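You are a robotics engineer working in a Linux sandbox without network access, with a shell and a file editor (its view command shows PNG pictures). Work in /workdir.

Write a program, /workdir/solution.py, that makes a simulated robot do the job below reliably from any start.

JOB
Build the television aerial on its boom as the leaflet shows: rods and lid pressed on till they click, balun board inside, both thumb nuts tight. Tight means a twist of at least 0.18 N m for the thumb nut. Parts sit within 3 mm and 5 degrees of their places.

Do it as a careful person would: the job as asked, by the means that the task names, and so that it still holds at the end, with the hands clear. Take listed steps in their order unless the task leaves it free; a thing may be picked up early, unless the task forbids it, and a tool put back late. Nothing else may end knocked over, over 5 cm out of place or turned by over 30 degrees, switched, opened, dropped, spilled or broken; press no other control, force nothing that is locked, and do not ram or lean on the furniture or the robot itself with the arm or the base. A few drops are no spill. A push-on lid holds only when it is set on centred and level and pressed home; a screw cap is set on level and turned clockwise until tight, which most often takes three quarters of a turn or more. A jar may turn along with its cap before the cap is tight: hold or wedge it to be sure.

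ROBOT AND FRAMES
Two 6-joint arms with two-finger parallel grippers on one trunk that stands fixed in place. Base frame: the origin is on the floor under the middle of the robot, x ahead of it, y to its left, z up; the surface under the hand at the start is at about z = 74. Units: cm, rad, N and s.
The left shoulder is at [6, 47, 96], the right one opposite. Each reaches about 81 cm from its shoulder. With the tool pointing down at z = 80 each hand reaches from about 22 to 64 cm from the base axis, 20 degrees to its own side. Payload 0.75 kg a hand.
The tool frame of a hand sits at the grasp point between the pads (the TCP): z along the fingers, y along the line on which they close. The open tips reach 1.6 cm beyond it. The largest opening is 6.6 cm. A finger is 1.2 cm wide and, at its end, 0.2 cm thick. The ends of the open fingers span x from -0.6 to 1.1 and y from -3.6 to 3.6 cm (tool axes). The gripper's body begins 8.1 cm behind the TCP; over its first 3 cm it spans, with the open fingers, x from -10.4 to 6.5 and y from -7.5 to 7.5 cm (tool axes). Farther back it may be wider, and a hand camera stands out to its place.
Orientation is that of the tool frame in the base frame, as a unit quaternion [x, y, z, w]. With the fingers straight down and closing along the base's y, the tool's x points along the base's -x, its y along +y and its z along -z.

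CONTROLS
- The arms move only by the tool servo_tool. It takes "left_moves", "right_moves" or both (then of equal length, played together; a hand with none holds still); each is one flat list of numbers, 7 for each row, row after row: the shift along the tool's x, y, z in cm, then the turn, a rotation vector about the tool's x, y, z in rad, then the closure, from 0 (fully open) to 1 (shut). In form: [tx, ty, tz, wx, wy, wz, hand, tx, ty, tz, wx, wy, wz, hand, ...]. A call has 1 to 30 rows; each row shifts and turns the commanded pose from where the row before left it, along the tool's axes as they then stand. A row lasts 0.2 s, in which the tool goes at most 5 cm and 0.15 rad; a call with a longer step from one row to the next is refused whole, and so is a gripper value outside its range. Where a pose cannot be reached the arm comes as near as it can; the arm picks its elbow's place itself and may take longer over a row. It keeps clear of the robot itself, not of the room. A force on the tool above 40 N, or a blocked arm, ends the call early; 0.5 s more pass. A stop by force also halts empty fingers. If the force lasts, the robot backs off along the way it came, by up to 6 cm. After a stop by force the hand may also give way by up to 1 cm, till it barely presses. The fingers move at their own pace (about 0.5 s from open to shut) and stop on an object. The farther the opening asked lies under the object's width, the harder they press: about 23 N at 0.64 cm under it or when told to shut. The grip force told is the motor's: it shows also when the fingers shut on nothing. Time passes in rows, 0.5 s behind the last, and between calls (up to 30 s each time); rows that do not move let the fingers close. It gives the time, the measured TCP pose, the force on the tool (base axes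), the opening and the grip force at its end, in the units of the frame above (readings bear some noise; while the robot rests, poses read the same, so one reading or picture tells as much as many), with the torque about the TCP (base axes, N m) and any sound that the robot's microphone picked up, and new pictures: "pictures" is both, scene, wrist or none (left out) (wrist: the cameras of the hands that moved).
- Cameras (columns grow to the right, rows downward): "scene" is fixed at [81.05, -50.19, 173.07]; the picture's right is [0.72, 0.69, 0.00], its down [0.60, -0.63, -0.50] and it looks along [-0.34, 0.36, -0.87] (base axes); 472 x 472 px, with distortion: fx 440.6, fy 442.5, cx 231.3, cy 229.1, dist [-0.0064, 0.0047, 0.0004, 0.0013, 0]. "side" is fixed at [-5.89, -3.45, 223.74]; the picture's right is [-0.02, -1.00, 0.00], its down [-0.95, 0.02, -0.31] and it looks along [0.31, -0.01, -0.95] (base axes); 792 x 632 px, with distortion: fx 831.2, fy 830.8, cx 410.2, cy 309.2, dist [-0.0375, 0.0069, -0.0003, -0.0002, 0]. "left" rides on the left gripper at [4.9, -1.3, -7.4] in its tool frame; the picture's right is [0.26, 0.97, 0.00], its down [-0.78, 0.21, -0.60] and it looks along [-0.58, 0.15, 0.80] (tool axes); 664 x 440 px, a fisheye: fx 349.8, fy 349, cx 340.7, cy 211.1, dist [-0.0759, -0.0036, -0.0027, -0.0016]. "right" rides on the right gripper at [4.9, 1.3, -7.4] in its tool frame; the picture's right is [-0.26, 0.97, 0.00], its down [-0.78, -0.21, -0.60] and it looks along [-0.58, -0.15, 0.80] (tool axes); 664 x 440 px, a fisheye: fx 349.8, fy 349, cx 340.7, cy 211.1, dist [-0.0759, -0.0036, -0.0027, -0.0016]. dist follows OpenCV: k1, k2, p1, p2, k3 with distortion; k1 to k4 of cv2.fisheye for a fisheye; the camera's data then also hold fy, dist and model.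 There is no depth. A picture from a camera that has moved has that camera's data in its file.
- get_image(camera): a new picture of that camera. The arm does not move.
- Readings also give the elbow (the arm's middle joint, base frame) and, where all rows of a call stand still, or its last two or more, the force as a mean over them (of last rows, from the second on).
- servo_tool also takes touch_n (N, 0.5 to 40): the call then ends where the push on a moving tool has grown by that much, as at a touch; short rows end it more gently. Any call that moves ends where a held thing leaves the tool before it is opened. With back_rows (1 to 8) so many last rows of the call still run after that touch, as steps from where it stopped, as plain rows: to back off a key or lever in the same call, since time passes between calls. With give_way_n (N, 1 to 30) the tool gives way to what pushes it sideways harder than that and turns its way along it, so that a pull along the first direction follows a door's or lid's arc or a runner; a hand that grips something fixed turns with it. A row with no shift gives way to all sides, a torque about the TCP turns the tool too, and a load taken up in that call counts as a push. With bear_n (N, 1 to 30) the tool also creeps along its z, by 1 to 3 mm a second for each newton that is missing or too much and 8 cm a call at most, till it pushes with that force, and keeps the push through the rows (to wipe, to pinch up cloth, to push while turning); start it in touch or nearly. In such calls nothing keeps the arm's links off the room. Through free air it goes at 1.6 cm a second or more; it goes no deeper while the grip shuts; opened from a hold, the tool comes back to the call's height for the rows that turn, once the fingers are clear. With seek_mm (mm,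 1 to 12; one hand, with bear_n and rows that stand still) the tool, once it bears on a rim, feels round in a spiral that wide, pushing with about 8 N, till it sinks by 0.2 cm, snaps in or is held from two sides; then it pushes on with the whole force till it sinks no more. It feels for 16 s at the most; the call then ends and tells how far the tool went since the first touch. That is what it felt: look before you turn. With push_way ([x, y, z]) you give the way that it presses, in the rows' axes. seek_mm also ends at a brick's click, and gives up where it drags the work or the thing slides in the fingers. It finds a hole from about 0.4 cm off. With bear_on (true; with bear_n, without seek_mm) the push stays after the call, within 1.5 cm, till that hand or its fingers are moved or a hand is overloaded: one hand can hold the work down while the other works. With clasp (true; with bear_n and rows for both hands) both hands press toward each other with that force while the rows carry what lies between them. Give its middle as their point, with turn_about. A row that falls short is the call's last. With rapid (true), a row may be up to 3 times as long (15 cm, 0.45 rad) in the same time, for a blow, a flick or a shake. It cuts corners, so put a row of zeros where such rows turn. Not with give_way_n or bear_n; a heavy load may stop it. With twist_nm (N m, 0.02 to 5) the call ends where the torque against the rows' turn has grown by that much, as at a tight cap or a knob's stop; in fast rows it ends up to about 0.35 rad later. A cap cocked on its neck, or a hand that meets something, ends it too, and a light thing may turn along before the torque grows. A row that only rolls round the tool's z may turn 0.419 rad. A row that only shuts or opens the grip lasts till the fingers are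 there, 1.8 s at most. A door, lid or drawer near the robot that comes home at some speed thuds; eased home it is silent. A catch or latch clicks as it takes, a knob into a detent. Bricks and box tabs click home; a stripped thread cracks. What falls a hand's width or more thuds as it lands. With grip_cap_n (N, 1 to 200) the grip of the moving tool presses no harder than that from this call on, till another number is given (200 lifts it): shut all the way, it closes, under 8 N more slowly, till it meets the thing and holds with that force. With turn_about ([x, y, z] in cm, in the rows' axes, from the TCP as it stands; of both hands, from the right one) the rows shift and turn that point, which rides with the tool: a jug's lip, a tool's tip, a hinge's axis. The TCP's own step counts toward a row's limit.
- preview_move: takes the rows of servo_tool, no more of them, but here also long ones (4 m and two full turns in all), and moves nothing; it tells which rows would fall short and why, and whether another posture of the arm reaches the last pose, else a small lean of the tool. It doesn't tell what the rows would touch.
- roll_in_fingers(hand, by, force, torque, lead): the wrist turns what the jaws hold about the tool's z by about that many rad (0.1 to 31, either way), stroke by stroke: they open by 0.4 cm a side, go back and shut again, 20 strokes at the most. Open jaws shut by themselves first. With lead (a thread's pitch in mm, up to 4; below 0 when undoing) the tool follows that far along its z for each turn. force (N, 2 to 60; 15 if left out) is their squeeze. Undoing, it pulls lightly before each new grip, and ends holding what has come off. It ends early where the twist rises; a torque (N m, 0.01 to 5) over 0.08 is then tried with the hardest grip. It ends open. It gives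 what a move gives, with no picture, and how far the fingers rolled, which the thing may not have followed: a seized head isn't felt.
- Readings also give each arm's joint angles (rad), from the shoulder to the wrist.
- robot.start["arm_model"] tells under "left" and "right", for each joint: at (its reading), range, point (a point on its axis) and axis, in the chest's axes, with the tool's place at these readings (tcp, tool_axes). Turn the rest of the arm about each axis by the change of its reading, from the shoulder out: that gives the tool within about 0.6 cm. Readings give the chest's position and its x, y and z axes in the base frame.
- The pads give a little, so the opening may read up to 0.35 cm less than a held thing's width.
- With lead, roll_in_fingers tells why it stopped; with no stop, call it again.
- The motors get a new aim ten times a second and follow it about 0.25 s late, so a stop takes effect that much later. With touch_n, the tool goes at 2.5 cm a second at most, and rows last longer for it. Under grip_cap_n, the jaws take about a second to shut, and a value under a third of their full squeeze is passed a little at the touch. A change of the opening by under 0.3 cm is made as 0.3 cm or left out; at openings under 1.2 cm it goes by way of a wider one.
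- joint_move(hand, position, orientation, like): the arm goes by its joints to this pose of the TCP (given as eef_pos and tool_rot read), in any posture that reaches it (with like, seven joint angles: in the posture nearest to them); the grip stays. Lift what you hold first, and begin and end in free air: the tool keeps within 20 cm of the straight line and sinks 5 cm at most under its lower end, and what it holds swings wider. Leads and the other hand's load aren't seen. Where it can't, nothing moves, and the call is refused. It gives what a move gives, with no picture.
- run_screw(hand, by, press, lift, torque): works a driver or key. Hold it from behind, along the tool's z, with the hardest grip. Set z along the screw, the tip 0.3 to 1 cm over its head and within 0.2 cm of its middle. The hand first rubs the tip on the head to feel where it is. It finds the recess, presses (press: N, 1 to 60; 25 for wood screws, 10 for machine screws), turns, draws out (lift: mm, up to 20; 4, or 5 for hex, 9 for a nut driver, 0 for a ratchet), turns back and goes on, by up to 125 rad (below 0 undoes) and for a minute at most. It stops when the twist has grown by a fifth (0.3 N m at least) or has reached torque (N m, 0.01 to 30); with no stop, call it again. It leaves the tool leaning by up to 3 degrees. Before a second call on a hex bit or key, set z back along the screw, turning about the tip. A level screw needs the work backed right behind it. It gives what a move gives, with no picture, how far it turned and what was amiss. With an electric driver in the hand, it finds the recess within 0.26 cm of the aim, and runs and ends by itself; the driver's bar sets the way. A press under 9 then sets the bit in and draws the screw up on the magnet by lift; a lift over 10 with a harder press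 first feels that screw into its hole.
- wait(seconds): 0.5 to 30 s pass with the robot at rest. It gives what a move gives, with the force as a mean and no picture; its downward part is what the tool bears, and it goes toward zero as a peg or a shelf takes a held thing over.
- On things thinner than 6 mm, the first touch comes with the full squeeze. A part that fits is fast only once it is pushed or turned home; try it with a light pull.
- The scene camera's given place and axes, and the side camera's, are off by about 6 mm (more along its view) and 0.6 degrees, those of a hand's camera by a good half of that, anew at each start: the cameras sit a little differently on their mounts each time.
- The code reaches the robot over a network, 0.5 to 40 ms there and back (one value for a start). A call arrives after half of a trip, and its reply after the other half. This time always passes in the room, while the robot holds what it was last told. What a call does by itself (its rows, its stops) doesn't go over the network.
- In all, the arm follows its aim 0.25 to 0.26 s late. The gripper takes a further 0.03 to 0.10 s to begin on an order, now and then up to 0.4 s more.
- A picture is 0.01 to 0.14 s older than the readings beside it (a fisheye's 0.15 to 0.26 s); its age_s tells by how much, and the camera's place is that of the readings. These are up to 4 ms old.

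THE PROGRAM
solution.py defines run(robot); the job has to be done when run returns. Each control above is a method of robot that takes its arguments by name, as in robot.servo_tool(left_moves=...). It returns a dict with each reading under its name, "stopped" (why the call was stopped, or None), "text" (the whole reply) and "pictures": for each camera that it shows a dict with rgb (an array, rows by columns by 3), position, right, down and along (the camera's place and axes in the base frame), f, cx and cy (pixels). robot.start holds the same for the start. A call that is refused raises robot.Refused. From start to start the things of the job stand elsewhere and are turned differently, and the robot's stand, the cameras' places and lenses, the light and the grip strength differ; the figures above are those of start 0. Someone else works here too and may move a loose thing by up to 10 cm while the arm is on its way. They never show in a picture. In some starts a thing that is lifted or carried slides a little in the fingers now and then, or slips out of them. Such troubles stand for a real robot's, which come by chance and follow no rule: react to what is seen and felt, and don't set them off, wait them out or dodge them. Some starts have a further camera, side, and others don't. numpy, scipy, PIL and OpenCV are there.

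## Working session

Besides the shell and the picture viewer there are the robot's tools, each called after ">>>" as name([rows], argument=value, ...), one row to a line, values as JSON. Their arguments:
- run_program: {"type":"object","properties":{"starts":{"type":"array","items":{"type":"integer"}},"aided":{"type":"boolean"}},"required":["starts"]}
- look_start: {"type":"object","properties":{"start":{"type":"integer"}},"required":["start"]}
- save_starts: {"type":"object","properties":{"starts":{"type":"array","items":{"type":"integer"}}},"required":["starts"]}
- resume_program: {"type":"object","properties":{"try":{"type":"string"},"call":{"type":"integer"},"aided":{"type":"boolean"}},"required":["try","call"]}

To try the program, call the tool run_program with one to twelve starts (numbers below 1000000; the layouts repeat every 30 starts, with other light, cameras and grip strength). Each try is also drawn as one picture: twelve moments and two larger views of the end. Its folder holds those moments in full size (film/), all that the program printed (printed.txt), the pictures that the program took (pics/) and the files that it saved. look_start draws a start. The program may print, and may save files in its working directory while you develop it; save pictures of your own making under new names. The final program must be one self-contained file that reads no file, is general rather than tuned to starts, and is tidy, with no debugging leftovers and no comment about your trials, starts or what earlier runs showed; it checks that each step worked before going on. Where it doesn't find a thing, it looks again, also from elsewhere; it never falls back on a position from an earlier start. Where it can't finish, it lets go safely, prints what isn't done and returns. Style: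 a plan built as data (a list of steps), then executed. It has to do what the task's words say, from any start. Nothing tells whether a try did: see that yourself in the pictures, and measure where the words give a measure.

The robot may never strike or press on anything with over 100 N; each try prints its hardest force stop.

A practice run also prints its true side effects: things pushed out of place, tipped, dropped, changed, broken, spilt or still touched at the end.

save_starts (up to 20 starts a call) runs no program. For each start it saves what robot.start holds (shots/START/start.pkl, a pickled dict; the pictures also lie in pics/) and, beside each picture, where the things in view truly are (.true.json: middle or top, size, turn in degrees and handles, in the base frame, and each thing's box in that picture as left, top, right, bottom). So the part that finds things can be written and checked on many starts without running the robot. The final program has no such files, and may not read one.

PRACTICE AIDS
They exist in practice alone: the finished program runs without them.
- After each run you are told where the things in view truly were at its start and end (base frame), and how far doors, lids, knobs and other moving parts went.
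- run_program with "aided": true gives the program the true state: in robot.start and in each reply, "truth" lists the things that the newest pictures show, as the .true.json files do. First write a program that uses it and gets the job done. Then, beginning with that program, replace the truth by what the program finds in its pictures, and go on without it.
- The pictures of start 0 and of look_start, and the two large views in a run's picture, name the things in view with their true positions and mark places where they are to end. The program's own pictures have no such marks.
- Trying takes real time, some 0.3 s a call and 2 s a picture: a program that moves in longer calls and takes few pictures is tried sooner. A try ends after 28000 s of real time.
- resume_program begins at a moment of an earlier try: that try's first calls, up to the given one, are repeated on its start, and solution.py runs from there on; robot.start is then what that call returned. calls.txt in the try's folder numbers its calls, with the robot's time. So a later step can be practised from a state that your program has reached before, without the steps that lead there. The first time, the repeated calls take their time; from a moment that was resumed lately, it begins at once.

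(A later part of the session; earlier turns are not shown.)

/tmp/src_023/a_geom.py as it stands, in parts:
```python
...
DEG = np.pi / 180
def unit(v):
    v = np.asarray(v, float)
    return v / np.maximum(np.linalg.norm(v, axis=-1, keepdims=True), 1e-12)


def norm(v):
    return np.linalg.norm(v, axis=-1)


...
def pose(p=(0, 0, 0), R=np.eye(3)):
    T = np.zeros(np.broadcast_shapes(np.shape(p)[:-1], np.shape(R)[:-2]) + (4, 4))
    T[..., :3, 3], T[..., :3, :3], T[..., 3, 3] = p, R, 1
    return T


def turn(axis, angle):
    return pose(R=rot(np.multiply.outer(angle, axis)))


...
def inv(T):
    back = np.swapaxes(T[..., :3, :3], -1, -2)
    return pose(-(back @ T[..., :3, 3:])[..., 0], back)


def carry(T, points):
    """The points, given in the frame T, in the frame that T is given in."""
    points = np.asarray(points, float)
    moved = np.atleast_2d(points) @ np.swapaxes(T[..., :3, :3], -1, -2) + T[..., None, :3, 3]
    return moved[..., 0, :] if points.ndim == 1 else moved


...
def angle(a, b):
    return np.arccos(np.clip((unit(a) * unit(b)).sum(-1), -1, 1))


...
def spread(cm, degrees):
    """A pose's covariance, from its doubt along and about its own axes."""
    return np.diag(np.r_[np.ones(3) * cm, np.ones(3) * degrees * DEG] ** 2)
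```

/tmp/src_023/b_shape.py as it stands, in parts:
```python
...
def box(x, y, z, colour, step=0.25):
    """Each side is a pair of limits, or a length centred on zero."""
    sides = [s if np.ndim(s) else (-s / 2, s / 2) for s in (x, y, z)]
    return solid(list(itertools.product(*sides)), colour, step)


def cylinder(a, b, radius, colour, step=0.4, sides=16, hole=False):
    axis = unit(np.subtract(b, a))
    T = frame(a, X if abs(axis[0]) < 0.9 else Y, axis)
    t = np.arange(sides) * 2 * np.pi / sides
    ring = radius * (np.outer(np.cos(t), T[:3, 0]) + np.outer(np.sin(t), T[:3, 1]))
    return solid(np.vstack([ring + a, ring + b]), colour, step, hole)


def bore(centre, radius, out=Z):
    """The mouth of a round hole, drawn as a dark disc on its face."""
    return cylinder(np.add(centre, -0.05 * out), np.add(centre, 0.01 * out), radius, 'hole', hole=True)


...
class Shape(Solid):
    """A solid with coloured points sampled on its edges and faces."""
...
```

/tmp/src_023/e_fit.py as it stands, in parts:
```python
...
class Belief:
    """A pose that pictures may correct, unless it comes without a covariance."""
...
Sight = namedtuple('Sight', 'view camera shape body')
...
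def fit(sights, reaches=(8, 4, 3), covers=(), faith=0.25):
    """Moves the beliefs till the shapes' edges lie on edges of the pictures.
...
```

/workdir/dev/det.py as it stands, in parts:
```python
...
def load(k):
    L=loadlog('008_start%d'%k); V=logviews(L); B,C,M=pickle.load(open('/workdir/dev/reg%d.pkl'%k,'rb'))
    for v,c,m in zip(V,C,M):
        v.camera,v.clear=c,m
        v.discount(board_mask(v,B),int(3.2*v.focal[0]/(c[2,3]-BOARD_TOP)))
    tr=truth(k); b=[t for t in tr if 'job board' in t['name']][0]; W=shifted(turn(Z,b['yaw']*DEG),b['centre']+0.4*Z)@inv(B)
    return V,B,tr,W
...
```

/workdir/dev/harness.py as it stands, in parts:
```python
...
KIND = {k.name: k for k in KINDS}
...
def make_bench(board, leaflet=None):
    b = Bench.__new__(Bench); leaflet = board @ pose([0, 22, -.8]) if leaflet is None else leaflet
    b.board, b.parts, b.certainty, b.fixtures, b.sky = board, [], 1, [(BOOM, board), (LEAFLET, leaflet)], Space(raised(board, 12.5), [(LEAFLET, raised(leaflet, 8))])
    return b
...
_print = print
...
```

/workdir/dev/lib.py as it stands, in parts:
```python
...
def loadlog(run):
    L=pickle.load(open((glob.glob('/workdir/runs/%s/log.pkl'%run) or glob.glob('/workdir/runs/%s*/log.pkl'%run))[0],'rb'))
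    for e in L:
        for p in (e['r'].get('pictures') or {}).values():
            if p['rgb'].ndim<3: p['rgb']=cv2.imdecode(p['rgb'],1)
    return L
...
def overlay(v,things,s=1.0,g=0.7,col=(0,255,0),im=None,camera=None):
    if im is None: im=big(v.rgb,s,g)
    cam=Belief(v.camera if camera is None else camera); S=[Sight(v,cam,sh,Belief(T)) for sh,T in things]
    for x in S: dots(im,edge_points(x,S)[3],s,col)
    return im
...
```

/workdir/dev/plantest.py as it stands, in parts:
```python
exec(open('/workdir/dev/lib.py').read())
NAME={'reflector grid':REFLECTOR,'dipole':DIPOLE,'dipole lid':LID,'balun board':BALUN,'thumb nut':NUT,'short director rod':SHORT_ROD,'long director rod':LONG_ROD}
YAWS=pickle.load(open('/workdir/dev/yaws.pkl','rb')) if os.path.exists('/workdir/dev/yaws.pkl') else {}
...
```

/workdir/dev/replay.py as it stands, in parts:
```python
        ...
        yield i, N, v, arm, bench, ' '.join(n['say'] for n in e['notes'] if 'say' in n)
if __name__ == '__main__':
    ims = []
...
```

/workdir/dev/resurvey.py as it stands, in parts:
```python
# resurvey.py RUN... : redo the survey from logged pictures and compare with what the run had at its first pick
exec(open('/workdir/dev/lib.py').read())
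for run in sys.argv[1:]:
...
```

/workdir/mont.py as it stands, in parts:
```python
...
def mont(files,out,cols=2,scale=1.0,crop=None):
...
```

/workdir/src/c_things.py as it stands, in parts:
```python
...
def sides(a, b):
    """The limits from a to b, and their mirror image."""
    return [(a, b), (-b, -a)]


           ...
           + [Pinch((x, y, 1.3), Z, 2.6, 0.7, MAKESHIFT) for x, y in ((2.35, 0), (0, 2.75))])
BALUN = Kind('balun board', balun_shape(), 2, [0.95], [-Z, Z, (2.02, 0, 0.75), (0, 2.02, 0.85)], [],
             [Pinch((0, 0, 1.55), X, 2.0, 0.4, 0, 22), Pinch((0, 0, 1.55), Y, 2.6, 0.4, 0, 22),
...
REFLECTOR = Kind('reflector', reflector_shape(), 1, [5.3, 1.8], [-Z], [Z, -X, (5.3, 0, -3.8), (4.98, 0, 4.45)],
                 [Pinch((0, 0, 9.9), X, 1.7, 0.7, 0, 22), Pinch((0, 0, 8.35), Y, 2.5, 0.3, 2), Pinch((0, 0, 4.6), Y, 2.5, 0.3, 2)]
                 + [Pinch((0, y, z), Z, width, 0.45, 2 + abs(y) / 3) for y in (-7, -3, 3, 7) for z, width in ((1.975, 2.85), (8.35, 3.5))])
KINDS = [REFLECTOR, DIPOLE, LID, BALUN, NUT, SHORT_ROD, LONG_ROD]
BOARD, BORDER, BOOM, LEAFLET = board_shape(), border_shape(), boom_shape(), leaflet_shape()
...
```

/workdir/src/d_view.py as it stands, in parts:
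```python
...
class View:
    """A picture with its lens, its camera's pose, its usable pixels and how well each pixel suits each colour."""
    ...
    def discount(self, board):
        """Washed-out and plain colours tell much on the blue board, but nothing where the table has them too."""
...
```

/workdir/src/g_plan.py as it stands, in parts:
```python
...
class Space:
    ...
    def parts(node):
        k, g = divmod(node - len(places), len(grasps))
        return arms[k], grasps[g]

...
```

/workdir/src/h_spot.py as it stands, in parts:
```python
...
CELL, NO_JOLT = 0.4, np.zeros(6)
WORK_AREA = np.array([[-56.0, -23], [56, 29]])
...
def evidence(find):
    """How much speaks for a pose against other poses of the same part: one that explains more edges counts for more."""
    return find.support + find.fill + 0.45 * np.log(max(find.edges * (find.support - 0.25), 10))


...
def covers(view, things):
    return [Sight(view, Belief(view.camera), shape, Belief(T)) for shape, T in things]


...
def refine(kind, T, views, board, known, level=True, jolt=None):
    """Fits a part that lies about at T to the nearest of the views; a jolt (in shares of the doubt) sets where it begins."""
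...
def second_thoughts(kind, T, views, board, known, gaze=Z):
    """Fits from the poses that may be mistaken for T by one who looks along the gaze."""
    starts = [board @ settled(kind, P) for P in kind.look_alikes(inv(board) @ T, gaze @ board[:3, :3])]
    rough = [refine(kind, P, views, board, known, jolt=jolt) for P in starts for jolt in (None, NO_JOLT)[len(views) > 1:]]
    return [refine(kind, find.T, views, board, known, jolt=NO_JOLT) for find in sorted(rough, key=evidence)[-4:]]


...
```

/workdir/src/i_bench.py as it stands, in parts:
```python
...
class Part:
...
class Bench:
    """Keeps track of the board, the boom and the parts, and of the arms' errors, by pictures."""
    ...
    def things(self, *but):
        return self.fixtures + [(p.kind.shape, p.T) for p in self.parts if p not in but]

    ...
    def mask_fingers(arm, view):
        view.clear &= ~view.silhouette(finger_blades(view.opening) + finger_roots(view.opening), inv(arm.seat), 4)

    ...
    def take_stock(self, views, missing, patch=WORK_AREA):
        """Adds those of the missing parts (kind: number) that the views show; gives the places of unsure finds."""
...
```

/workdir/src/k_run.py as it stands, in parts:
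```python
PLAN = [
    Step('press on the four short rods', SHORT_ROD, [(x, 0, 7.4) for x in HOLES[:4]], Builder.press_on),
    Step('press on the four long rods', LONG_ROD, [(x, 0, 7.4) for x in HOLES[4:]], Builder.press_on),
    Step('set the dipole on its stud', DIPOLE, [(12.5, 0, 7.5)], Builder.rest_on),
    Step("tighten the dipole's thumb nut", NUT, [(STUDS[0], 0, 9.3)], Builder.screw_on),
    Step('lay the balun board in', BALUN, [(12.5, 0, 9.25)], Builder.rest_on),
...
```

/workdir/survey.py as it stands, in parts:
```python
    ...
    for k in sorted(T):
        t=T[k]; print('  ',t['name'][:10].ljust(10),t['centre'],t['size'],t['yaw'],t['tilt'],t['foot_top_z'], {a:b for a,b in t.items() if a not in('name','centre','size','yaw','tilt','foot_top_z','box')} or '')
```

View /workdir/pics/m.png

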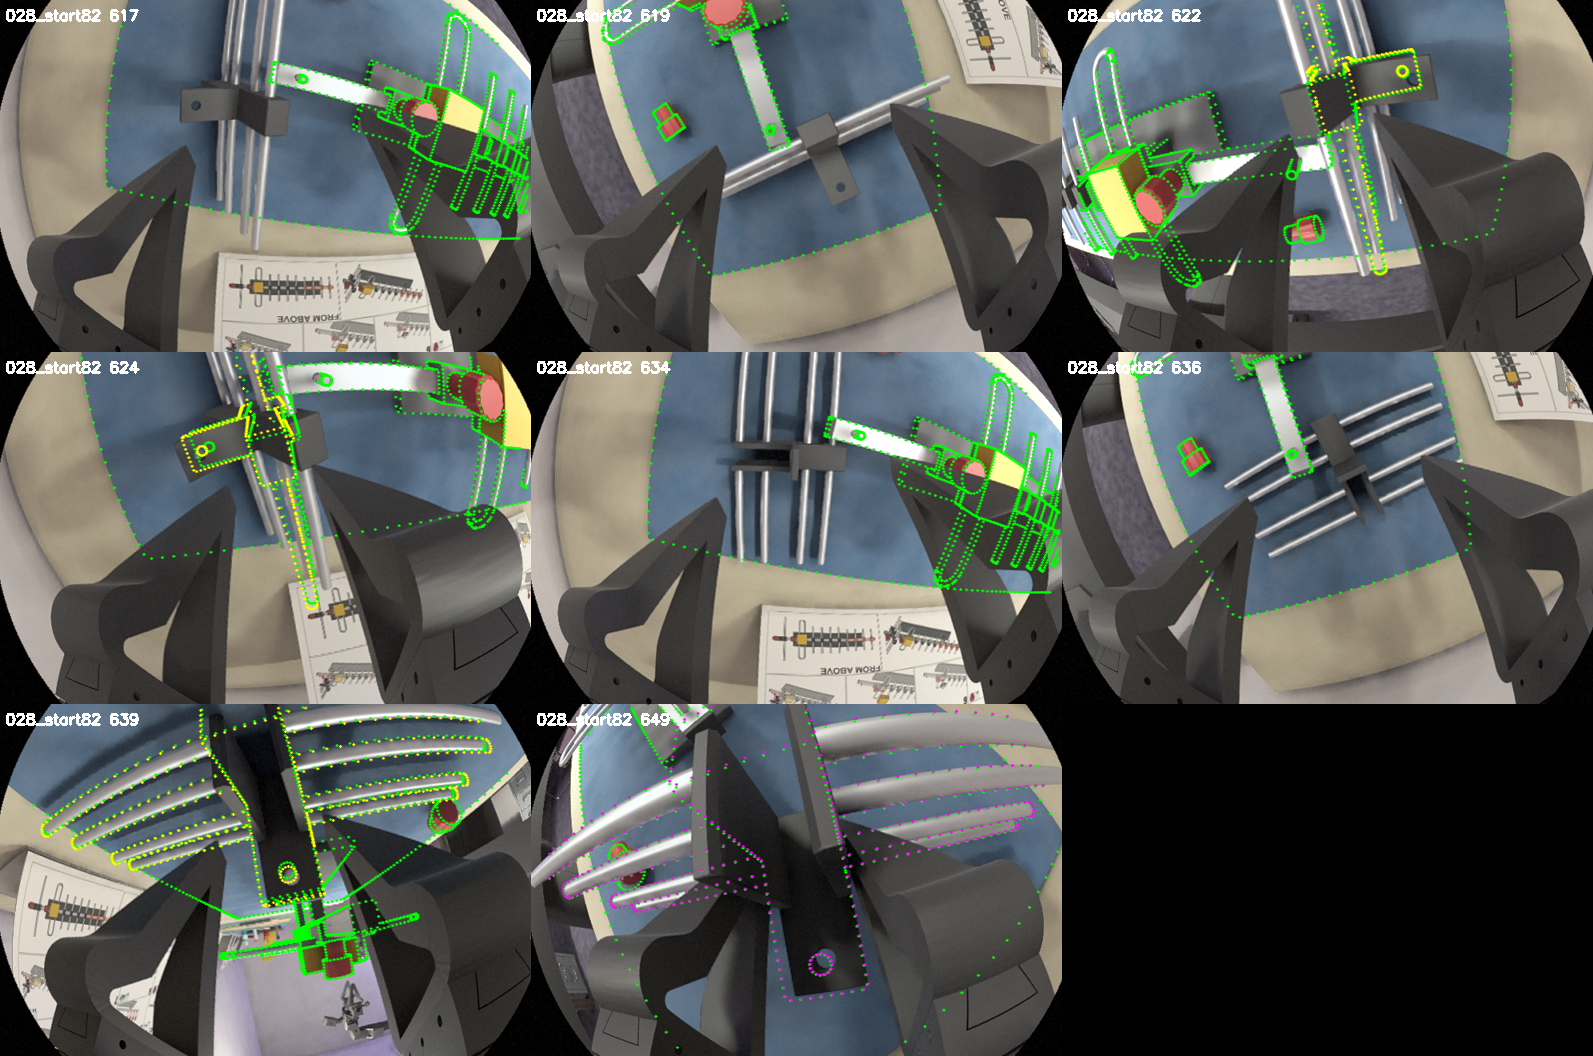

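```bash
cd /workdir && export OMP_NUM_THREADS=1 && cat src/e_fit.py src/d_view.py
```

```text
# ------------------------------------------------- fitting shapes to pictures

ROUNDING = 0.03  # how far a real, rounded edge may lie from its model


class Belief:
    """A pose that pictures may correct, unless it comes without a covariance."""

    def __init__(self, T, covariance=None):
        self.T, self.prior, self.covariance = T, T, covariance
        self.info = None if covariance is None else np.linalg.inv(covariance)


Sight = namedtuple('Sight', 'view camera shape body')


def relative(sight):
    return inv(sight.camera.T) @ sight.body.T


def colour_score(sight, most=250):
    """How many pixels that the shape would fill have its colours, less those that have not."""
    shape, view, T = sight.shape, sight.view, relative(sight)
    every = -(-len(shape.face) // most)
    p = carry(T, shape.face[::every])
    facing = np.maximum(-(p * (shape.normal[::every] @ np.swapaxes(T[..., :3, :3], -1, -2))).sum(-1), 0)
    pixels = every * shape.area[::every] * facing / norm(p) ** 3 * view.focal[0] ** 2
    rows, columns = view.index(view.pixels(p))
    gain = 2 * view.suits[shape.face_colour[::every], rows, columns].astype(np.float32) - 1
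    return (pixels * gain * view.clear[rows, columns]).sum(-1)


def search(sights, belief, scales=(1, 0.6, 0.35, 0.2), count=250, most=250, worth=30, seed=0):
    """Moves the belief, within its doubt, to where the shapes' colours suit the pictures best."""
    root, random = np.linalg.cholesky(belief.covariance), np.random.default_rng(seed)
    best = np.linalg.solve(root, log6(inv(belief.prior) @ belief.T))
    for scale in scales:
        trials = np.vstack([best, best + scale * random.normal(size=(count, 6))])
        belief.T = belief.prior @ exp6(trials @ root.T)
        score = sum(colour_score(sight, most) for sight in sights) - 0.5 * worth * (trials ** 2).sum(1)
        best = trials[score.argmax()]
    belief.T = belief.prior @ exp6(root @ best)
    return score.max()


def in_sight(sight, points, others):
    """Which points (camera frame) are in the picture and behind neither fingers nor other things."""
    clear = sight.view.usable(sight.view.pixels(points))
    for other in others:
        if other.view is sight.view and other is not sight and clear.any():
            back = inv(relative(other))
            eye, p = back[:3, 3], carry(back, points)
            along = p - eye
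            t = np.clip((along @ (other.shape.centre - eye)) / (along * along).sum(1), 0, 1)
            near = clear & (np.linalg.norm(eye + t[:, None] * along - other.shape.centre, axis=1) < other.shape.radius)
            if near.any():
                clear[near] = ~other.shape.hides(eye, p[near] - 0.15 * unit(along[near]), 0.03)
    return clear


def edge_points(sight, others):
    """The shape's visible edge points: camera frame place, pixel, outward normal in the picture."""
    shape, view, T = sight.shape, sight.view, relative(sight)
    index, rim = shape.outline(inv(T)[:3, 3])
    p = carry(T, shape.edge[index])
    keep = in_sight(sight, p, others)
    index, rim, p = index[keep], rim[keep], p[keep]
    uv, J = view.pixels(p), view.pixel_jacobian(p)
    along = np.einsum('nij,nj->ni', J, shape.tangent[index] @ T[:3, :3].T)
    out = np.einsum('nij,nj->ni', J, (shape.side1[index] + shape.side2[index]) @ T[:3, :3].T)
    normal = unit(along[:, ::-1] * [1, -1])
    normal *= np.where((normal * out).sum(1) < 0, -1, 1)[:, None]
    weight = np.clip(np.linalg.norm(along, axis=1) * shape.spacing[index] / 6, 0, 1.5)
    return index, rim, p, uv, normal, np.einsum('ni,nij->nj', normal, J), weight


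def fit(sights, reaches=(8, 4, 3), covers=(), faith=0.25):
    """Moves the beliefs till the shapes' edges lie on edges of the pictures.

    Gives each sight's share of supported edge points and their number, and leaves on each belief the
    covariance that remains."""
    free = []
    for belief in [b for s in sights for b in (s.camera, s.body)]:
        if belief.info is not None and not any(belief is b for b in free):
            free.append(belief)
    slot = {id(b): slice(6 * k, 6 * k + 6) for k, b in enumerate(free)}
    size, everything = 6 * len(free), list(sights) + list(covers)
    for reach in reaches:
        points = []
        for k, sight in enumerate(sights):
            index, rim, p, uv, normal, slope, weight = edge_points(sight, everything)
            J = np.zeros((len(p), size))
            if id(sight.camera) in slot:
                J[:, slot[id(sight.camera)]] = -np.hstack([slope, np.cross(p, slope)])
            if id(sight.body) in slot:
                local = slope @ relative(sight)[:3, :3]
                J[:, slot[id(sight.body)]] = np.hstack([local, np.cross(sight.shape.edge[index], local)])
            offset, strength = sight.view.edges_across(uv, normal, reach, sight.shape.edge_colour[index], rim)
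            points.append((J, offset, strength, weight, np.full(len(p), k), ROUNDING * sight.view.focal[0] / norm(p)))
        J, offset, strength, weight, owner, slop = map(np.concatenate, zip(*points))
        prior, pull = np.zeros((size, size)), np.zeros(size)
        for b in free:
            prior[slot[id(b)], slot[id(b)]] = b.info
            pull[slot[id(b)]] = b.info @ log6(inv(b.T) @ b.prior)
        step = np.zeros(size)
        for sigma in np.hypot(np.geomspace(0.6 * reach, max(0.65, 0.15 * reach), 8)[:, None], slop):
            share = strength * np.exp(-0.5 * ((offset - (J @ step)[:, None]) / sigma[:, None]) ** 2)
            share /= share.sum(1, keepdims=True) + 0.08
            trust = weight * faith / np.maximum(sigma, 1.0) ** 2
            H = J.T @ (J * (trust * share.sum(1))[:, None]) + prior
            step = np.linalg.solve(H, J.T @ (trust * (share * offset).sum(1)) + pull)
        for b in free:
            b.T = b.T @ exp6(step[slot[id(b)]])
    covariance = np.linalg.inv(H)
    for b in free:
        b.covariance = covariance[slot[id(b)], slot[id(b)]]
    hit = (strength * (np.abs(offset - (J @ step)[:, None]) < 1 + slop[:, None])).max(1) > 0.15
    total = np.bincount(owner, weight, len(sights))
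    return np.bincount(owner, weight * hit, len(sights)) / np.maximum(total, 1e-6), total


# ------------------------------------------------------------------ pictures


def sample(image, uv):
    """The image's values at these (fractional) pixels."""
    flat = np.asarray(uv, np.float32).reshape(-1, 2)
    padded = np.zeros((-(-max(len(flat), 1) // 256) * 256, 2), np.float32)
    padded[:len(flat)] = flat
    values = cv2.remap(image, padded.reshape(-1, 256, 2), None, cv2.INTER_LINEAR, borderMode=cv2.BORDER_REPLICATE)
    return values.reshape(len(padded), -1)[:len(flat)].reshape(np.shape(uv)[:-1] + image.shape[2:])


def camera_pose(picture):
    return frame(picture['position'], picture['down'], picture['along'])


def colour_maps(rgb):
    """How well each pixel suits each of the colours, from 0 to 1: for sure, and if it is washed out or tinted."""
    hsv = cv2.cvtColor(cv2.GaussianBlur(rgb, (0, 0), 0.7).astype(np.float32) / 255, cv2.COLOR_RGB2HSV)
    h, s, v = hsv.transpose(2, 0, 1)

    def hue(middle, full, none):
        return ramp(np.abs((h - middle + 180) % 360 - 180), none, full)

    blue = hue(213, 15, 30) * ramp(s, 0.13, 0.26)
    table = hue(40, 12, 22) * ramp(s, 0.06, 0.14) * ramp(s, 0.55, 0.45)
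    dull = ramp(s, 0.32, 0.2) * (1 - blue)
    white = ramp(v, 0.72, 0.85) * dull * (1 - table * ramp(v, 0.97, 0.9))
    plain = np.maximum(dull * (1 - table), white)
    golden = ramp(h - 16 * ramp(v, 0.35, 0.9) - 7 * ramp(s, 0.6, 0.3), 21, 27)
    green = hue(145, 25, 45) * ramp(s, 0.1, 0.25)
    yellow = hue(50, 25, 40) * golden * ramp(s + 0.25 * ramp(h, 50, 58) * ramp(v, 0.7, 0.85), 0.42, 0.54)
    none = 0 * h
    maps = dict(blue=(blue, none), unblue=(1 - blue, none), hole=(ramp(v, 0.8, 0.5), none),
                orange=(hue(26, 15, 20) * (1 - golden) * ramp(s + 0.2 * ramp(v, 0.9, 1), 0.38, 0.52),
                        hue(32, 16, 24) * ramp(s, 0.1, 0.18) * ramp(v, 0.7, 0.85)),
                red=(hue(0, 7, 12) * ramp(s + 0.15 * ramp(v, 0.7, 0.95), 0.35, 0.55), none),
                yellow=(yellow, np.maximum(hue(70, 26, 36) * ramp(v, 0.5, 0.65), white)),
                green=(green, none),
                metal=(plain * ramp(v, 0.1, 0.25), dull * ramp(v, 0.1, 0.25)), grey=(plain, dull),
                black=(ramp(v, 0.5, 0.3) * np.maximum(ramp(s, 0.4, 0.25), ramp(v, 0.12, 0.06)), 0.6 * dull * ramp(v, 0.78, 0.62)),
                tin=(np.maximum(np.maximum(plain, 0.7 * green), 0.5 - 0.3 * blue), dull))
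    return np.array([maps[name] for name in COLOURS], np.float16).swapaxes(0, 1)


class View:
    """A picture with its lens, its camera's pose, its usable pixels and how well each pixel suits each colour."""

    def __init__(self, picture):
        self.camera = camera_pose(picture)
        self.focal = np.array([picture['f'], picture.get('fy', picture['f'])], float)
        self.centre = np.array([picture['cx'], picture['cy']], float)
        self.dist = np.array(picture.get('dist', np.zeros(5)), float)
        self.fisheye = picture.get('model') == 'fisheye'
        self.rgb = np.asarray(picture['rgb'])
        tone = cv2.GaussianBlur(np.log(self.rgb.astype(np.float32) + 25), (0, 0), 0.6)
        self.tone = 2.0 * tone - 1.2 * tone.mean(2, keepdims=True)
        self.suits = colour_maps(self.rgb)[0].copy()
        self.clear = np.zeros(self.rgb.shape[:2], bool)
        self.clear[4:-4, 4:-4] = True
        if self.fisheye:
            v, u = np.indices(self.clear.shape)
            self.clear &= np.hypot(u - self.centre[0], v - self.centre[1]) < 0.92 * self.focal[0]

    def pixels(self, p):
        """Where points given in the camera's frame fall."""
        k, r = self.dist, np.hypot(p[..., 0], p[..., 1]) + 1e-9
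        if self.fisheye:
            t = np.minimum(np.arctan2(r, p[..., 2]), 1.4)
            bent = t * (1 + np.polyval(np.r_[k[::-1], 0], t * t))
        else:
            t = np.minimum(r / np.maximum(p[..., 2], 1e-3), 1.5)
            bent = t * (1 + k[0] * t ** 2 + k[1] * t ** 4)
        return p[..., :2] * (bent / r)[..., None] * self.focal + self.centre

    def pixel_jacobian(self, p):
        here = self.pixels(p)
        return np.stack([(self.pixels(p + 1e-3 * axis) - here) / 1e-3 for axis in np.eye(3)], axis=-1)

    def rays(self, uv):
        K = np.array([[self.focal[0], 0, self.centre[0]], [0, self.focal[1], self.centre[1]], [0, 0, 1]])
        undistort = cv2.fisheye.undistortPoints if self.fisheye else cv2.undistortPoints
        flat = undistort(np.asarray(uv, float).reshape(-1, 1, 2), K, self.dist)[:, 0]
        return unit(np.column_stack([flat, np.ones(len(flat))]))

    def index(self, uv):
        h, w = self.clear.shape
        return np.clip(uv[..., 1] + 0.5, 0, h - 1).astype(int), np.clip(uv[..., 0] + 0.5, 0, w - 1).astype(int)

    def usable(self, uv):
        return self.clear[self.index(uv)]

    def silhouette(self, pieces, T, margin=0):
        """The pixels that the pieces, at T in the camera's frame, cover."""
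        mask = np.zeros(self.clear.shape, np.uint8)
        for piece in pieces:
            a, b = piece.corners[np.array(np.triu_indices(len(piece.corners), 1))]
            steps = int(np.clip(norm(a - b).max() / 1.5, 1, 30)) if len(piece.corners) < 20 else 0
            p = carry(T, np.linspace(a, b, steps + 1).reshape(-1, 3) if steps else piece.corners)
            p = p[p[:, 2] > 0.25 * norm(p)]
            if len(p) > 2:
                cv2.fillConvexPoly(mask, cv2.convexHull(self.pixels(p).round().astype(np.int32)), 1)
        return cv2.dilate(mask, np.ones((2 * margin + 1,) * 2, np.uint8)) > 0

    def covered(self, things, margin=0):
        """The pixels that the things (shape, pose) cover."""
        return np.any([self.silhouette(shape.pieces, inv(self.camera) @ T, margin) for shape, T in things], axis=0)

    def contrast(self, tone, T, outline, within, step):
        """How much higher the tone is a step (pixels) inside an outline than outside it; T lies in the camera's frame."""
        uv = self.pixels(carry(T, outline))
        inward = step * unit(self.pixels(carry(T, within)) - uv)
        return (np.clip(sample(tone, uv + inward) - sample(tone, uv - inward), -0.3, 1) * self.usable(uv)).mean(-1)

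    def discount(self, board):
        """Washed-out and plain colours tell much on the blue board, but nothing where the table has them too."""
        (h, w), T = self.clear.shape, inv(board) @ self.camera
        rays = self.rays(np.stack(np.meshgrid(np.arange(0, w, 4), np.arange(0, h, 4)), -1)) @ T[:3, :3].T
        hit = T[:2, 3] - rays[:, :2] * T[2, 3] / np.minimum(rays[:, 2:], -1e-3)
        off = cv2.resize((np.abs(hit) > BOARD_SIZE / 2).any(1).reshape(-(-h // 4), -1).astype(np.uint8), (w, h)) > 0
        sure, washed = colour_maps(self.rgb)
        self.suits = np.maximum(sure, washed * np.where(off, 0.5, 0.9).astype(np.float16))
        for name, wide in (('metal', 3.2), ('black', 3.2), ('grey', 3.2), ('tin', 4.0), ('green', 5.5)):
            suits, kernel = self.suits[COLOURS.index(name)], np.ones((int(wide * self.focal[0] / T[2, 3]) | 1,) * 2, np.uint8)
            suits -= suits * off * cv2.morphologyEx(cv2.blur(suits.astype(np.float32), (5, 5)), cv2.MORPH_OPEN, kernel) / 2

    def edges_across(self, uv, normal, reach, colour, rim, most=4):
        """The likeliest edges on a short line across each point: their offsets and strengths."""
        steps = np.arange(-reach - 3, reach + 4)
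        line = uv[:, None] + steps[:, None] * normal[:, None]
        side = 1.5 * (normal[:, ::-1] * [1, -1])[:, None]
        left, middle, right = (sample(self.tone, line + s * side) for s in (-1, 0, 1))
        tone = (left + middle + right) / 3
        across = np.linalg.norm(tone[:, 2:] - tone[:, :-2], axis=2)
        slant = np.linalg.norm(left - right, axis=2)[:, 1:-1]
        a, b, c = across[:, 1:-3], across[:, 2:-2], across[:, 3:-1]
        strength = ramp(b, 0.03, 0.25) ** 0.7 * ramp(slant[:, 2:-2] / (b + 1e-6), 1.2, 0.5) * ((b > a) & (b >= c))
        offset = steps[3:-3] + np.clip(0.5 * (a - c) / np.minimum(a - 2 * b + c, -1e-6), -0.5, 0.5)
        rows, columns = self.index(line)
        suits = self.suits[colour[:, None], rows, columns]
        inside, outside = suits[:, 1:-5], suits[:, 5:-1]
        vivid = np.isin(colour, [COLOURS.index(name) for name in ('orange', 'red', 'green')])[:, None]
        strength *= (0.15 + 0.85 * inside) * np.where(rim[:, None], 1 - (0.5 + 0.25 * vivid) * outside, 0.5)
        strength *= self.clear[rows, columns][:, 3:-3]
        best = np.argsort(-strength, axis=1)[:, :most]
        return np.take_along_axis(offset, best, 1), np.take_along_axis(strength, best, 1)
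```

```bash
cd /workdir && export OMP_NUM_THREADS=1 && grep -h -B40 "STOP.*held thing" /dev/null; for f in runs/0{17,18,19,20,21,22,23,24,25,27,28}_*/trace.txt; do awk -v f=$f '/PICK/{p=$0} /STOP.*held thing/{print substr(f,6,12), $1, $7, "|", substr(p,index(p,"PICK")+5)}' $f; done 2>/dev/null; cat runs/0{17,18,19,20,21,22,23,24,25,27,28}_*/trace.txt 2>/dev/null | grep -c PICK;  ls -d runs/0{17,18,19,20,21,22,23,24,25,27,28}_* 2>/dev/null | wc -l
```

```text
020_start34/ 160 7 | short rod left at [41. -8.] lean 31 59 w 2.6 to [53. 26. 75.]
020_start34/ 302 6 | short rod right at [ 42. -47.] lean 40 49 w 2.6 to [ 35. -28.  75.]
020_start34/ 367 5 | short rod right at [37. -8.] lean 4 0 w 0.8 to [ 36. -22.  78.]
020_start42/ 747 5 | reflector right at [ 51. -29.] lean 0 0 w 1.7 to [ 48. -18.  78.]
023_start43/ 400 8 | dipole right at [ 33. -22.] lean 0 0 w 2.6 to [ 46. -20.  82.]
023_start43/ 470 7 | dipole right at [ 33. -24.] lean 0 0 w 2.6 to [ 46. -20.  82.]
023_start47/ 92 5 | short rod right at [ 27. -47.] lean 40 49 w 2.6 to [34. 15. 75.]
023_start53/ 177 7 | short rod right at [ 32. -19.] lean 0 0 w 2.6 to [ 40. -38.  76.]
023_start53/ 527 9 | dipole right at [ 33. -13.] lean 0 0 w 2.6 to [ 45. -12.  82.]
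024_start51/ 72 10 | lid left at [32. 30.] lean 50 39 w 5.8 to [31. -5. 77.]
025_start30/ 317 7 | long rod right at [ 39. -43.] lean 49 39 w 2.6 to [ 57. -45.  75.]
025_start37/ 397 30 | dipole left at [56. 29.] lean 40 49 w 2.6 to [37.  6. 77.]
027_start38/ 380 8 | dipole left at [57. 36.] lean 39 49 w 2.6 to [34.  3. 77.]
027_start60/ 218 8 | short rod left at [35.  9.] lean 0 0 w 1.8 to [46. 10. 82.]
027_start60/ 483 27 | thumb nut left at [33. 13.] lean 39 50 w 2.56 to [32.  3. 75.]
028_start82/ 277 5 | long rod left at [41. 25.] lean 40 49 w 2.6 to [34. -9. 75.]
028_start82/ 612 7 | reflector right at [ 51. -39.] lean 0 0 w 1.7 to [ 48. -27.  78.]
028_start84/ 648 5 | reflector right at [ 50. -41.] lean 0 0 w 1.7 to [ 47. -30.  78.]
1182
45
```

```bash
cd /workdir && export OMP_NUM_THREADS=1 && cat src/a_geom.py | head -60 && cat > dev/seeks.py <<'E'
# seeks.py RUN[:call]... : redo logged searches (two fresh views + take_stock); draws the finds
exec(open('/workdir/dev/lib.py').read())
def notes(e):
    N = {}
    for n in e['notes']: N.update(n)
    return N
WANT = {k: sum(len(s.seats) for s in PLAN if s.kind is k) for k in KINDS}
def seeks(run, calls=None):
    L = pickle.load(open('/workdir/runs/%s/log.pkl' % run, 'rb')); seen = False
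    for i, e in enumerate(L):
        if not any(n.get('say', '').startswith('stock') for n in e['notes']): continue
        if not seen and 'start' in L[0]['call'] and L[0]['r'].get('t', 0) < 1: seen = True; continue
        if calls and i not in calls: continue
        js = [j for j in range(max(0, i - 6), i + 1) if 'camera' in notes(L[j]) and len(notes(L[j])['things']) < 14][-2:]
        if len(js) == 2 and any(n.get('say', '').startswith('stock') for n in L[js[0]]['notes']): js = js[1:]
        views = []
        for j in js:
            N = notes(L[j]); p = dict(L[j]['r']['pictures'][N['view']]); p['rgb'] = cv2.imdecode(p['rgb'], 1); v = View(p); v.camera = N['camera']
            v.opening = L[j]['r'][N['view'] + '_width']
            class A: seat = N['seat']
            Bench.mask_fingers(A, v); v.discount(N['board']); views.append(v)
        if not views: continue
        bench = make_bench(N['board'], N['leaflet']); bench.parts = [Part(KIND[k], T) for k, T in N['things']]
        missing = {k: n - sum(p.kind is k for p in bench.parts) for k, n in WANT.items()}; missing = {k: n for k, n in missing.items() if n > 0}
        c = inv(bench.board) @ views[0].camera @ pose(inv(N['seat'])[:3, :3] @ unit(5.4 * Z - N['seat'][:3, 3]) * 29)
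        yield i, bench, views, missing, np.clip(c[:2, 3] + [[-20], [20]], *WORK_AREA), L[i]['r'].get('truth') or []
NAMES = {'reflector': 'reflector grid', 'dipole': 'dipole', 'lid': 'dipole lid', 'balun board': 'balun board', 'thumb nut': 'thumb nut', 'short rod': 'short director rod', 'long rod': 'long director rod'}
if __name__ == '__main__':
    ims = []
    for a in sys.argv[1:]:
        if '=' in a: continue
        run, _, calls = a.partition(':')
        for i, bench, views, missing, patch, tr in seeks(run, calls and list(map(int, calls.split(',')))):
            n, t = len(bench.parts), time.time(); known = bench.things(); hints = bench.take_stock(views, missing, patch); out = []
            for p in bench.parts[n:]:
                f = refine(p.kind, p.T, views, bench.board, known, jolt=NO_JOLT); c = carry(p.T, p.kind.shape.centre); P = carry(p.T, p.kind.shape.corners)[:, 2]
                ts = [x for x in tr if x['name'] == NAMES[p.kind.name]]; x = min(ts, key=lambda x: norm(x['centre'] - c)) if ts else None
                out.append('%s %s tilt %.0f z %.1f-%.1f sup %.2f fill %.2f n %d | true %s' % (p.kind.name, c.round(1), angle(p.T[:3, 2], Z) / DEG, P.min(), P.max(), f.support, f.fill, f.edges, x and (x['centre'], x['tilt'], x['foot_top_z'])))
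            _print(run, i, [k.name for k in missing], '%.1f s' % (time.time() - t), out or 'NONE %d hints' % len(hints), flush=True)
            for v in views:
                im = overlay(v, [(p.kind.shape, p.T) for p in bench.parts[n:]], 0.7, col=(0, 255, 255)); cv2.putText(im, '%s %d' % (run, i), (5, 20), 0, .5, (255, 255, 255), 2); ims.append(im)
    if ims: mont(ims[:24], '/workdir/pics/m.png', 4)
E
python3 dev/seeks.py 028_start82 028_start84 028_start85 027_start60 027_start38
```

```text
import functools
import itertools
from collections import Counter, namedtuple

import cv2
import numpy as np
from scipy.sparse import csr_matrix
from scipy.sparse.csgraph import dijkstra
from scipy.spatial import ConvexHull
from scipy.spatial.transform import Rotation

# ------------------------------------------------------------------ geometry
# Units are cm, rad and N. A pose is a 4 x 4 matrix; most helpers also take stacks of them.

X, Y, Z = np.eye(3)
DEG = np.pi / 180


def unit(v):
    v = np.asarray(v, float)
    return v / np.maximum(np.linalg.norm(v, axis=-1, keepdims=True), 1e-12)


def norm(v):
    return np.linalg.norm(v, axis=-1)


def ramp(x, a, b):
    """Goes from 0 at a to 1 at b."""
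    return np.clip((x - a) / (b - a), 0, 1)


def rot(w):
    w = np.asarray(w, float)
    return Rotation.from_rotvec(w.reshape(-1, 3)).as_matrix().reshape(w.shape + (3,))


def rotvec(R):
    return Rotation.from_matrix(R.reshape(-1, 3, 3)).as_rotvec().reshape(R.shape[:-1])


def pose(p=(0, 0, 0), R=np.eye(3)):
    T = np.zeros(np.broadcast_shapes(np.shape(p)[:-1], np.shape(R)[:-2]) + (4, 4))
    T[..., :3, 3], T[..., :3, :3], T[..., 3, 3] = p, R, 1
    return T


def turn(axis, angle):
    return pose(R=rot(np.multiply.outer(angle, axis)))


def frame(p, y, z):
    """The pose at p with this z axis, and its y axis as near to y as can be."""
    z = unit(z)
    x = unit(np.cross(y, z))
    return pose(p, np.column_stack([x, np.cross(z, x), z]))


def inv(T):
    back = np.swapaxes(T[..., :3, :3], -1, -2)
028_start82 285 ['long rod'] 1.0 s ['long rod [35.2 -9.9 75.5] tilt 90 z 74.6-76.4 sup 0.67 fill 0.84 n 190 | true ([34.0, -11.0, 75.7], 90, [74.8, 76.6])']
028_start82 291 ['long rod'] 0.9 s ['long rod [ 57.4 -12.8  76.3] tilt 1 z 74.8-77.9 sup 0.76 fill 0.98 n 178 | true ([55.9, -14.5, 76.3], 0, [74.8, 77.9])']
028_start82 619 ['reflector'] 5.4 s ['reflector [ 51.4 -36.2  80. ] tilt 2 z 74.5-85.4 sup 0.52 fill 0.82 n 603 | true ([49.3, -38.4, 81.2], 26, [74.4, 88.1])']
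028_start82 636 ['reflector'] 3.5 s ['reflector [ 51.6 -35.3  78. ] tilt 91 z 74.6-81.4 sup 0.65 fill 0.86 n 817 | true ([49.7, -36.9, 78.1], 90, [74.8, 81.5])']
028_start84 655 ['reflector'] 4.0 s ['reflector [ 49.9 -43.3  80.3] tilt 0 z 74.8-85.7 sup 0.70 fill 0.96 n 586 | true ([48.8, -42.5, 80.2], 0, [74.8, 85.7])']
028_start85 64 ['long rod'] 1.6 s ['long rod [54.7  3.2 75.6] tilt 90 z 74.7-76.6 sup 0.81 fill 0.91 n 106 | true ([54.5, 4.2, 75.7], 90, [74.8, 76.6])']
027_start60 226 ['short rod'] 0.2 s NONE 0 hints
027_start60 231 ['short rod'] 0.8 s NONE 1 hints
027_start60 236 ['short rod'] 0.9 s NONE 0 hints
027_start60 240 ['short rod'] 0.3 s NONE 1 hints
027_start60 245 ['short rod'] 0.1 s NONE 0 hints
027_start60 249 ['short rod'] 0.7 s ['short rod [34.8  9.1 76.4] tilt 0 z 74.8-77.9 sup 0.87 fill 0.90 n 104 | true ([35.3, 8.1, 76.3], 0, [74.8, 77.9])']
027_start60 490 ['thumb nut'] 0.6 s ['thumb nut [34.8  3.2 76.5] tilt 0 z 74.8-78.2 sup 0.79 fill 0.87 n 56 | true ([35.4, 2.3, 76.5], 0, [74.8, 78.2])']
027_start38 111 ['thumb nut'] 0.4 s ['thumb nut [ 51.7 -55.3  75.3] tilt 89 z 74.1-76.6 sup 0.77 fill 0.93 n 60 | true ([51.6, -54.3, 75.3], 90, [73.7, 76.8])']
027_start38 387 ['dipole'] 4.0 s ['dipole [59.6 36.4 76. ] tilt 179 z 74.6-77.5 sup 0.80 fill 0.92 n 516 | true ([59.5, 37.3, 76.2], 180, [74.8, 77.6])']
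```

```bash
cd /workdir && export OMP_NUM_THREADS=1 && cat > /tmp/e.py <<'E'
__name__='x'; exec(open('/workdir/dev/seeks.py').read())
for i,bench,views,missing,patch,tr in seeks('028_start82',[636]):
    known=bench.things(); bench.take_stock(views,missing,patch); p=bench.parts[-1]; ims=[]
    fs=second_thoughts(REFLECTOR,p.T,views,bench.board,known)
    for f in fs:
        B=inv(bench.board)@f.T; _print(B[:3,3],B[:3,2],B[:3,0],np.round(f[1:],2),'%.2f'%evidence(f))
    for T in (p.T,fs[-2].T):
        ims+=[overlay(v,[(REFLECTOR.shape,T)],2,col=(0,255,255))[100:700,350:1200] for v in views]
    mont(ims,'/workdir/pics/m.png',2)
E
python3 /tmp/e.py
```

```text
[33.99  4.44  0.47] [-0.78 -0.12  0.62] [-0.61 -0.11 -0.79] [  0.35 842.93   0.63] 2.98
[33.01  4.38  7.53] [-0.77 -0.14 -0.62] [ 0.61  0.09 -0.78] [  0.41 869.72   0.7 ] 3.32
[34.77  4.61  1.37] [-0.99 -0.17 -0.01] [-0.01 -0.    1.  ] [  0.65 818.89   0.86] 4.11
[24.96  2.88  1.25] [ 0.99  0.17 -0.  ] [ 0. -0.  1.] [  0.66 833.03   0.83] 4.12
```

View /workdir/pics/m.png

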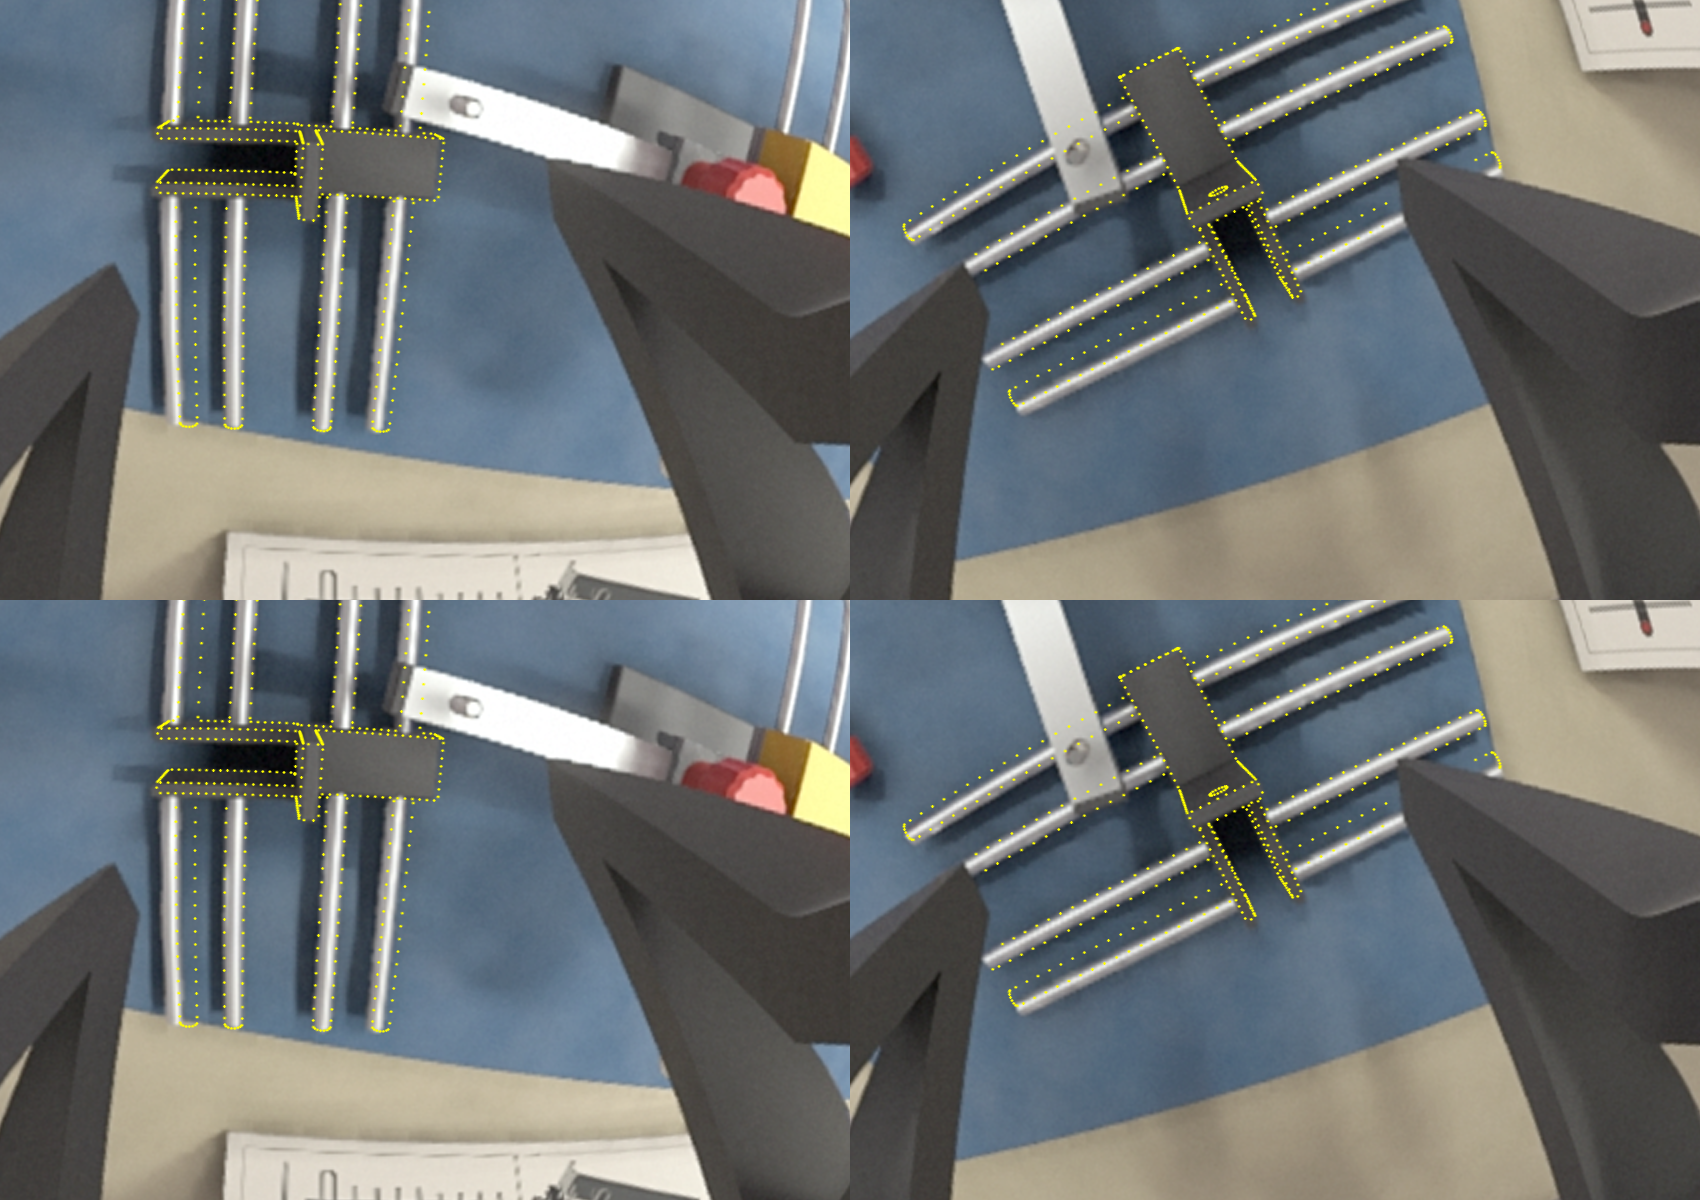

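```bash
cd /workdir && export OMP_NUM_THREADS=1 && cat > dev/refl.py <<'E'
__name__='x'; exec(open('/workdir/dev/seeks.py').read())
def model(P):
    return Shape([box(P['bx'], P['by'], (P['t0'], P['top']), 'black', 0.3), box((P['bx']/2, P['tl']), P['by'], (P['t0'], P['t1']), 'black', 0.3), bore((P['hx'], 0, P['t1']), 0.33)]
       + [box((P['l0'],P['l1']), y, (0, P['t0']), 'black', 0.3) for y in sides(P['li'], P['by']/2)]
       + [cylinder((0, s * P['by']/2, z), (0, s * P['len'], z), P['r'], 'metal', 0.6) for s in (-1, 1) for z in (P['z1'], P['z2'], P['z3'], P['z4'])])
P=dict(bx=1.7,by=2.5,t0=5.3,t1=5.92,top=10.9,tl=5.3,hx=4.3,l0=-1.5,l1=1.5,li=.85,len=12,r=.4,z1=.55,z2=3,z3=7,z4=9.5)
cases=[]
for i,bench,views,missing,patch,tr in seeks('028_start82',[636]):
    known=bench.things(); bench.take_stock(views,missing,patch); T=bench.parts[-1].T; cases.append([views,known,T])
    _print((inv(bench.board)@T)[:3,2])
for i,bench,views,missing,patch,tr in seeks('028_start84',[655]):
    known=bench.things(); bench.take_stock(views,missing,patch); cases.append([views,known,bench.parts[-1].T])
for run in ('028_start82','028_start84','028_start81','028_start86'):
    L=pickle.load(open('/workdir/runs/%s/log.pkl'%run,'rb'))
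    for j,e in enumerate(L):
        N=notes(e)
        if 'camera' not in N or not (N.get('part',[0])[0]=='reflector' or N.get('hold',[0])[0]=='reflector'): continue
        if run=='028_start82' and j not in (605,639,649): continue
        p=dict(e['r']['pictures'][N['view']]); p['rgb']=cv2.imdecode(p['rgb'],1); v=View(p); v.camera=N['camera']; v.opening=e['r'][N['view']+'_width']
        class A: seat=N['seat']
        Bench.mask_fingers(A,v); v.discount(N['board'])
        T=N['part'][1] if 'part' in N else N['camera']@inv(N['seat'])@N['hold'][1]
        if run=='028_start82' and j>605: T=T@pose([0,0,10.0])@turn(X,np.pi)
        cases.append([[v],[(BOOM,N['board'])],T])
def score(shape,update=False,reaches=(4,3)):
    out=[]
    for c in cases:
        body=Belief(c[2],spread(0.4,3)); S=[Sight(v,Belief(v.camera),shape,body) for v in c[0]]; O=[x for v in c[0] for x in covers(v,c[1])]
        s,n=fit(S,reaches,O); out.append(s@n/n.sum())
        if update: c[2]=body.T
    return np.array(out)
_print(score(REFLECTOR.shape)); _print(score(model(P),True,(12,8,5,3)))
for step in (0.15,0.08,0.04):
    best=score(model(P),True).mean()
    for k in P:
        for s in (1,-1):
            n=0
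            while n<4:
                Q=dict(P); Q[k]+=s*step*(0.3 if k=='r' else 1); x=score(model(Q)).mean()
                if x<=best+2e-4: break
                P,best,n=Q,x,n+1
            if n: break
    _print({k:round(v,2) for k,v in P.items()},score(model(P)),flush=True)
sh=model(P); mont([overlay(v,[(sh,c[2])],0.8,col=(0,255,255)) for c in cases for v in c[0]][:12],'/workdir/pics/m.png',3)
E
time python3 dev/refl.py
```

```text
[-0.99 -0.17 -0.01]
[0.6  0.7  0.7  0.52 0.63 0.7  0.91 0.85 0.77 0.63 0.73 0.72]
[0.73 0.68 0.71 0.6  0.69 0.72 0.95 0.73 0.8  0.69 0.75 0.73]
{'bx': 1.7, 'by': 2.5, 't0': 5.3, 't1': 5.92, 'top': 10.9, 'tl': 5.3, 'hx': 4.15, 'l0': -1.2, 'l1': 2.1, 'li': 0.85, 'len': 11.4, 'r': 0.36, 'z1': 0.7, 'z2': 3, 'z3': 7.15, 'z4': 9.5} [0.82 0.81 0.8  0.72 0.64 0.81 0.96 0.76 0.84 0.72 0.79 0.81]
{'bx': 1.7, 'by': 2.5, 't0': 5.3, 't1': 5.92, 'top': 10.66, 'tl': 5.3, 'hx': 4.15, 'l0': -1.2, 'l1': 2.26, 'li': 0.77, 'len': 11.72, 'r': 0.36, 'z1': 0.7, 'z2': 3, 'z3': 7.15, 'z4': 9.5} [0.8  0.85 0.8  0.79 0.74 0.81 0.95 0.78 0.84 0.79 0.81 0.82]
{'bx': 1.74, 'by': 2.5, 't0': 5.34, 't1': 5.92, 'top': 10.7, 'tl': 5.3, 'hx': 4.11, 'l0': -1.2, 'l1': 2.26, 'li': 0.77, 'len': 11.72, 'r': 0.36, 'z1': 0.7, 'z2': 3, 'z3': 7.11, 'z4': 9.5} [0.81 0.84 0.82 0.78 0.74 0.82 0.95 0.78 0.83 0.84 0.81 0.82]
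real	0m37.660s
user	0m37.355s
sys	0m0.312s
```

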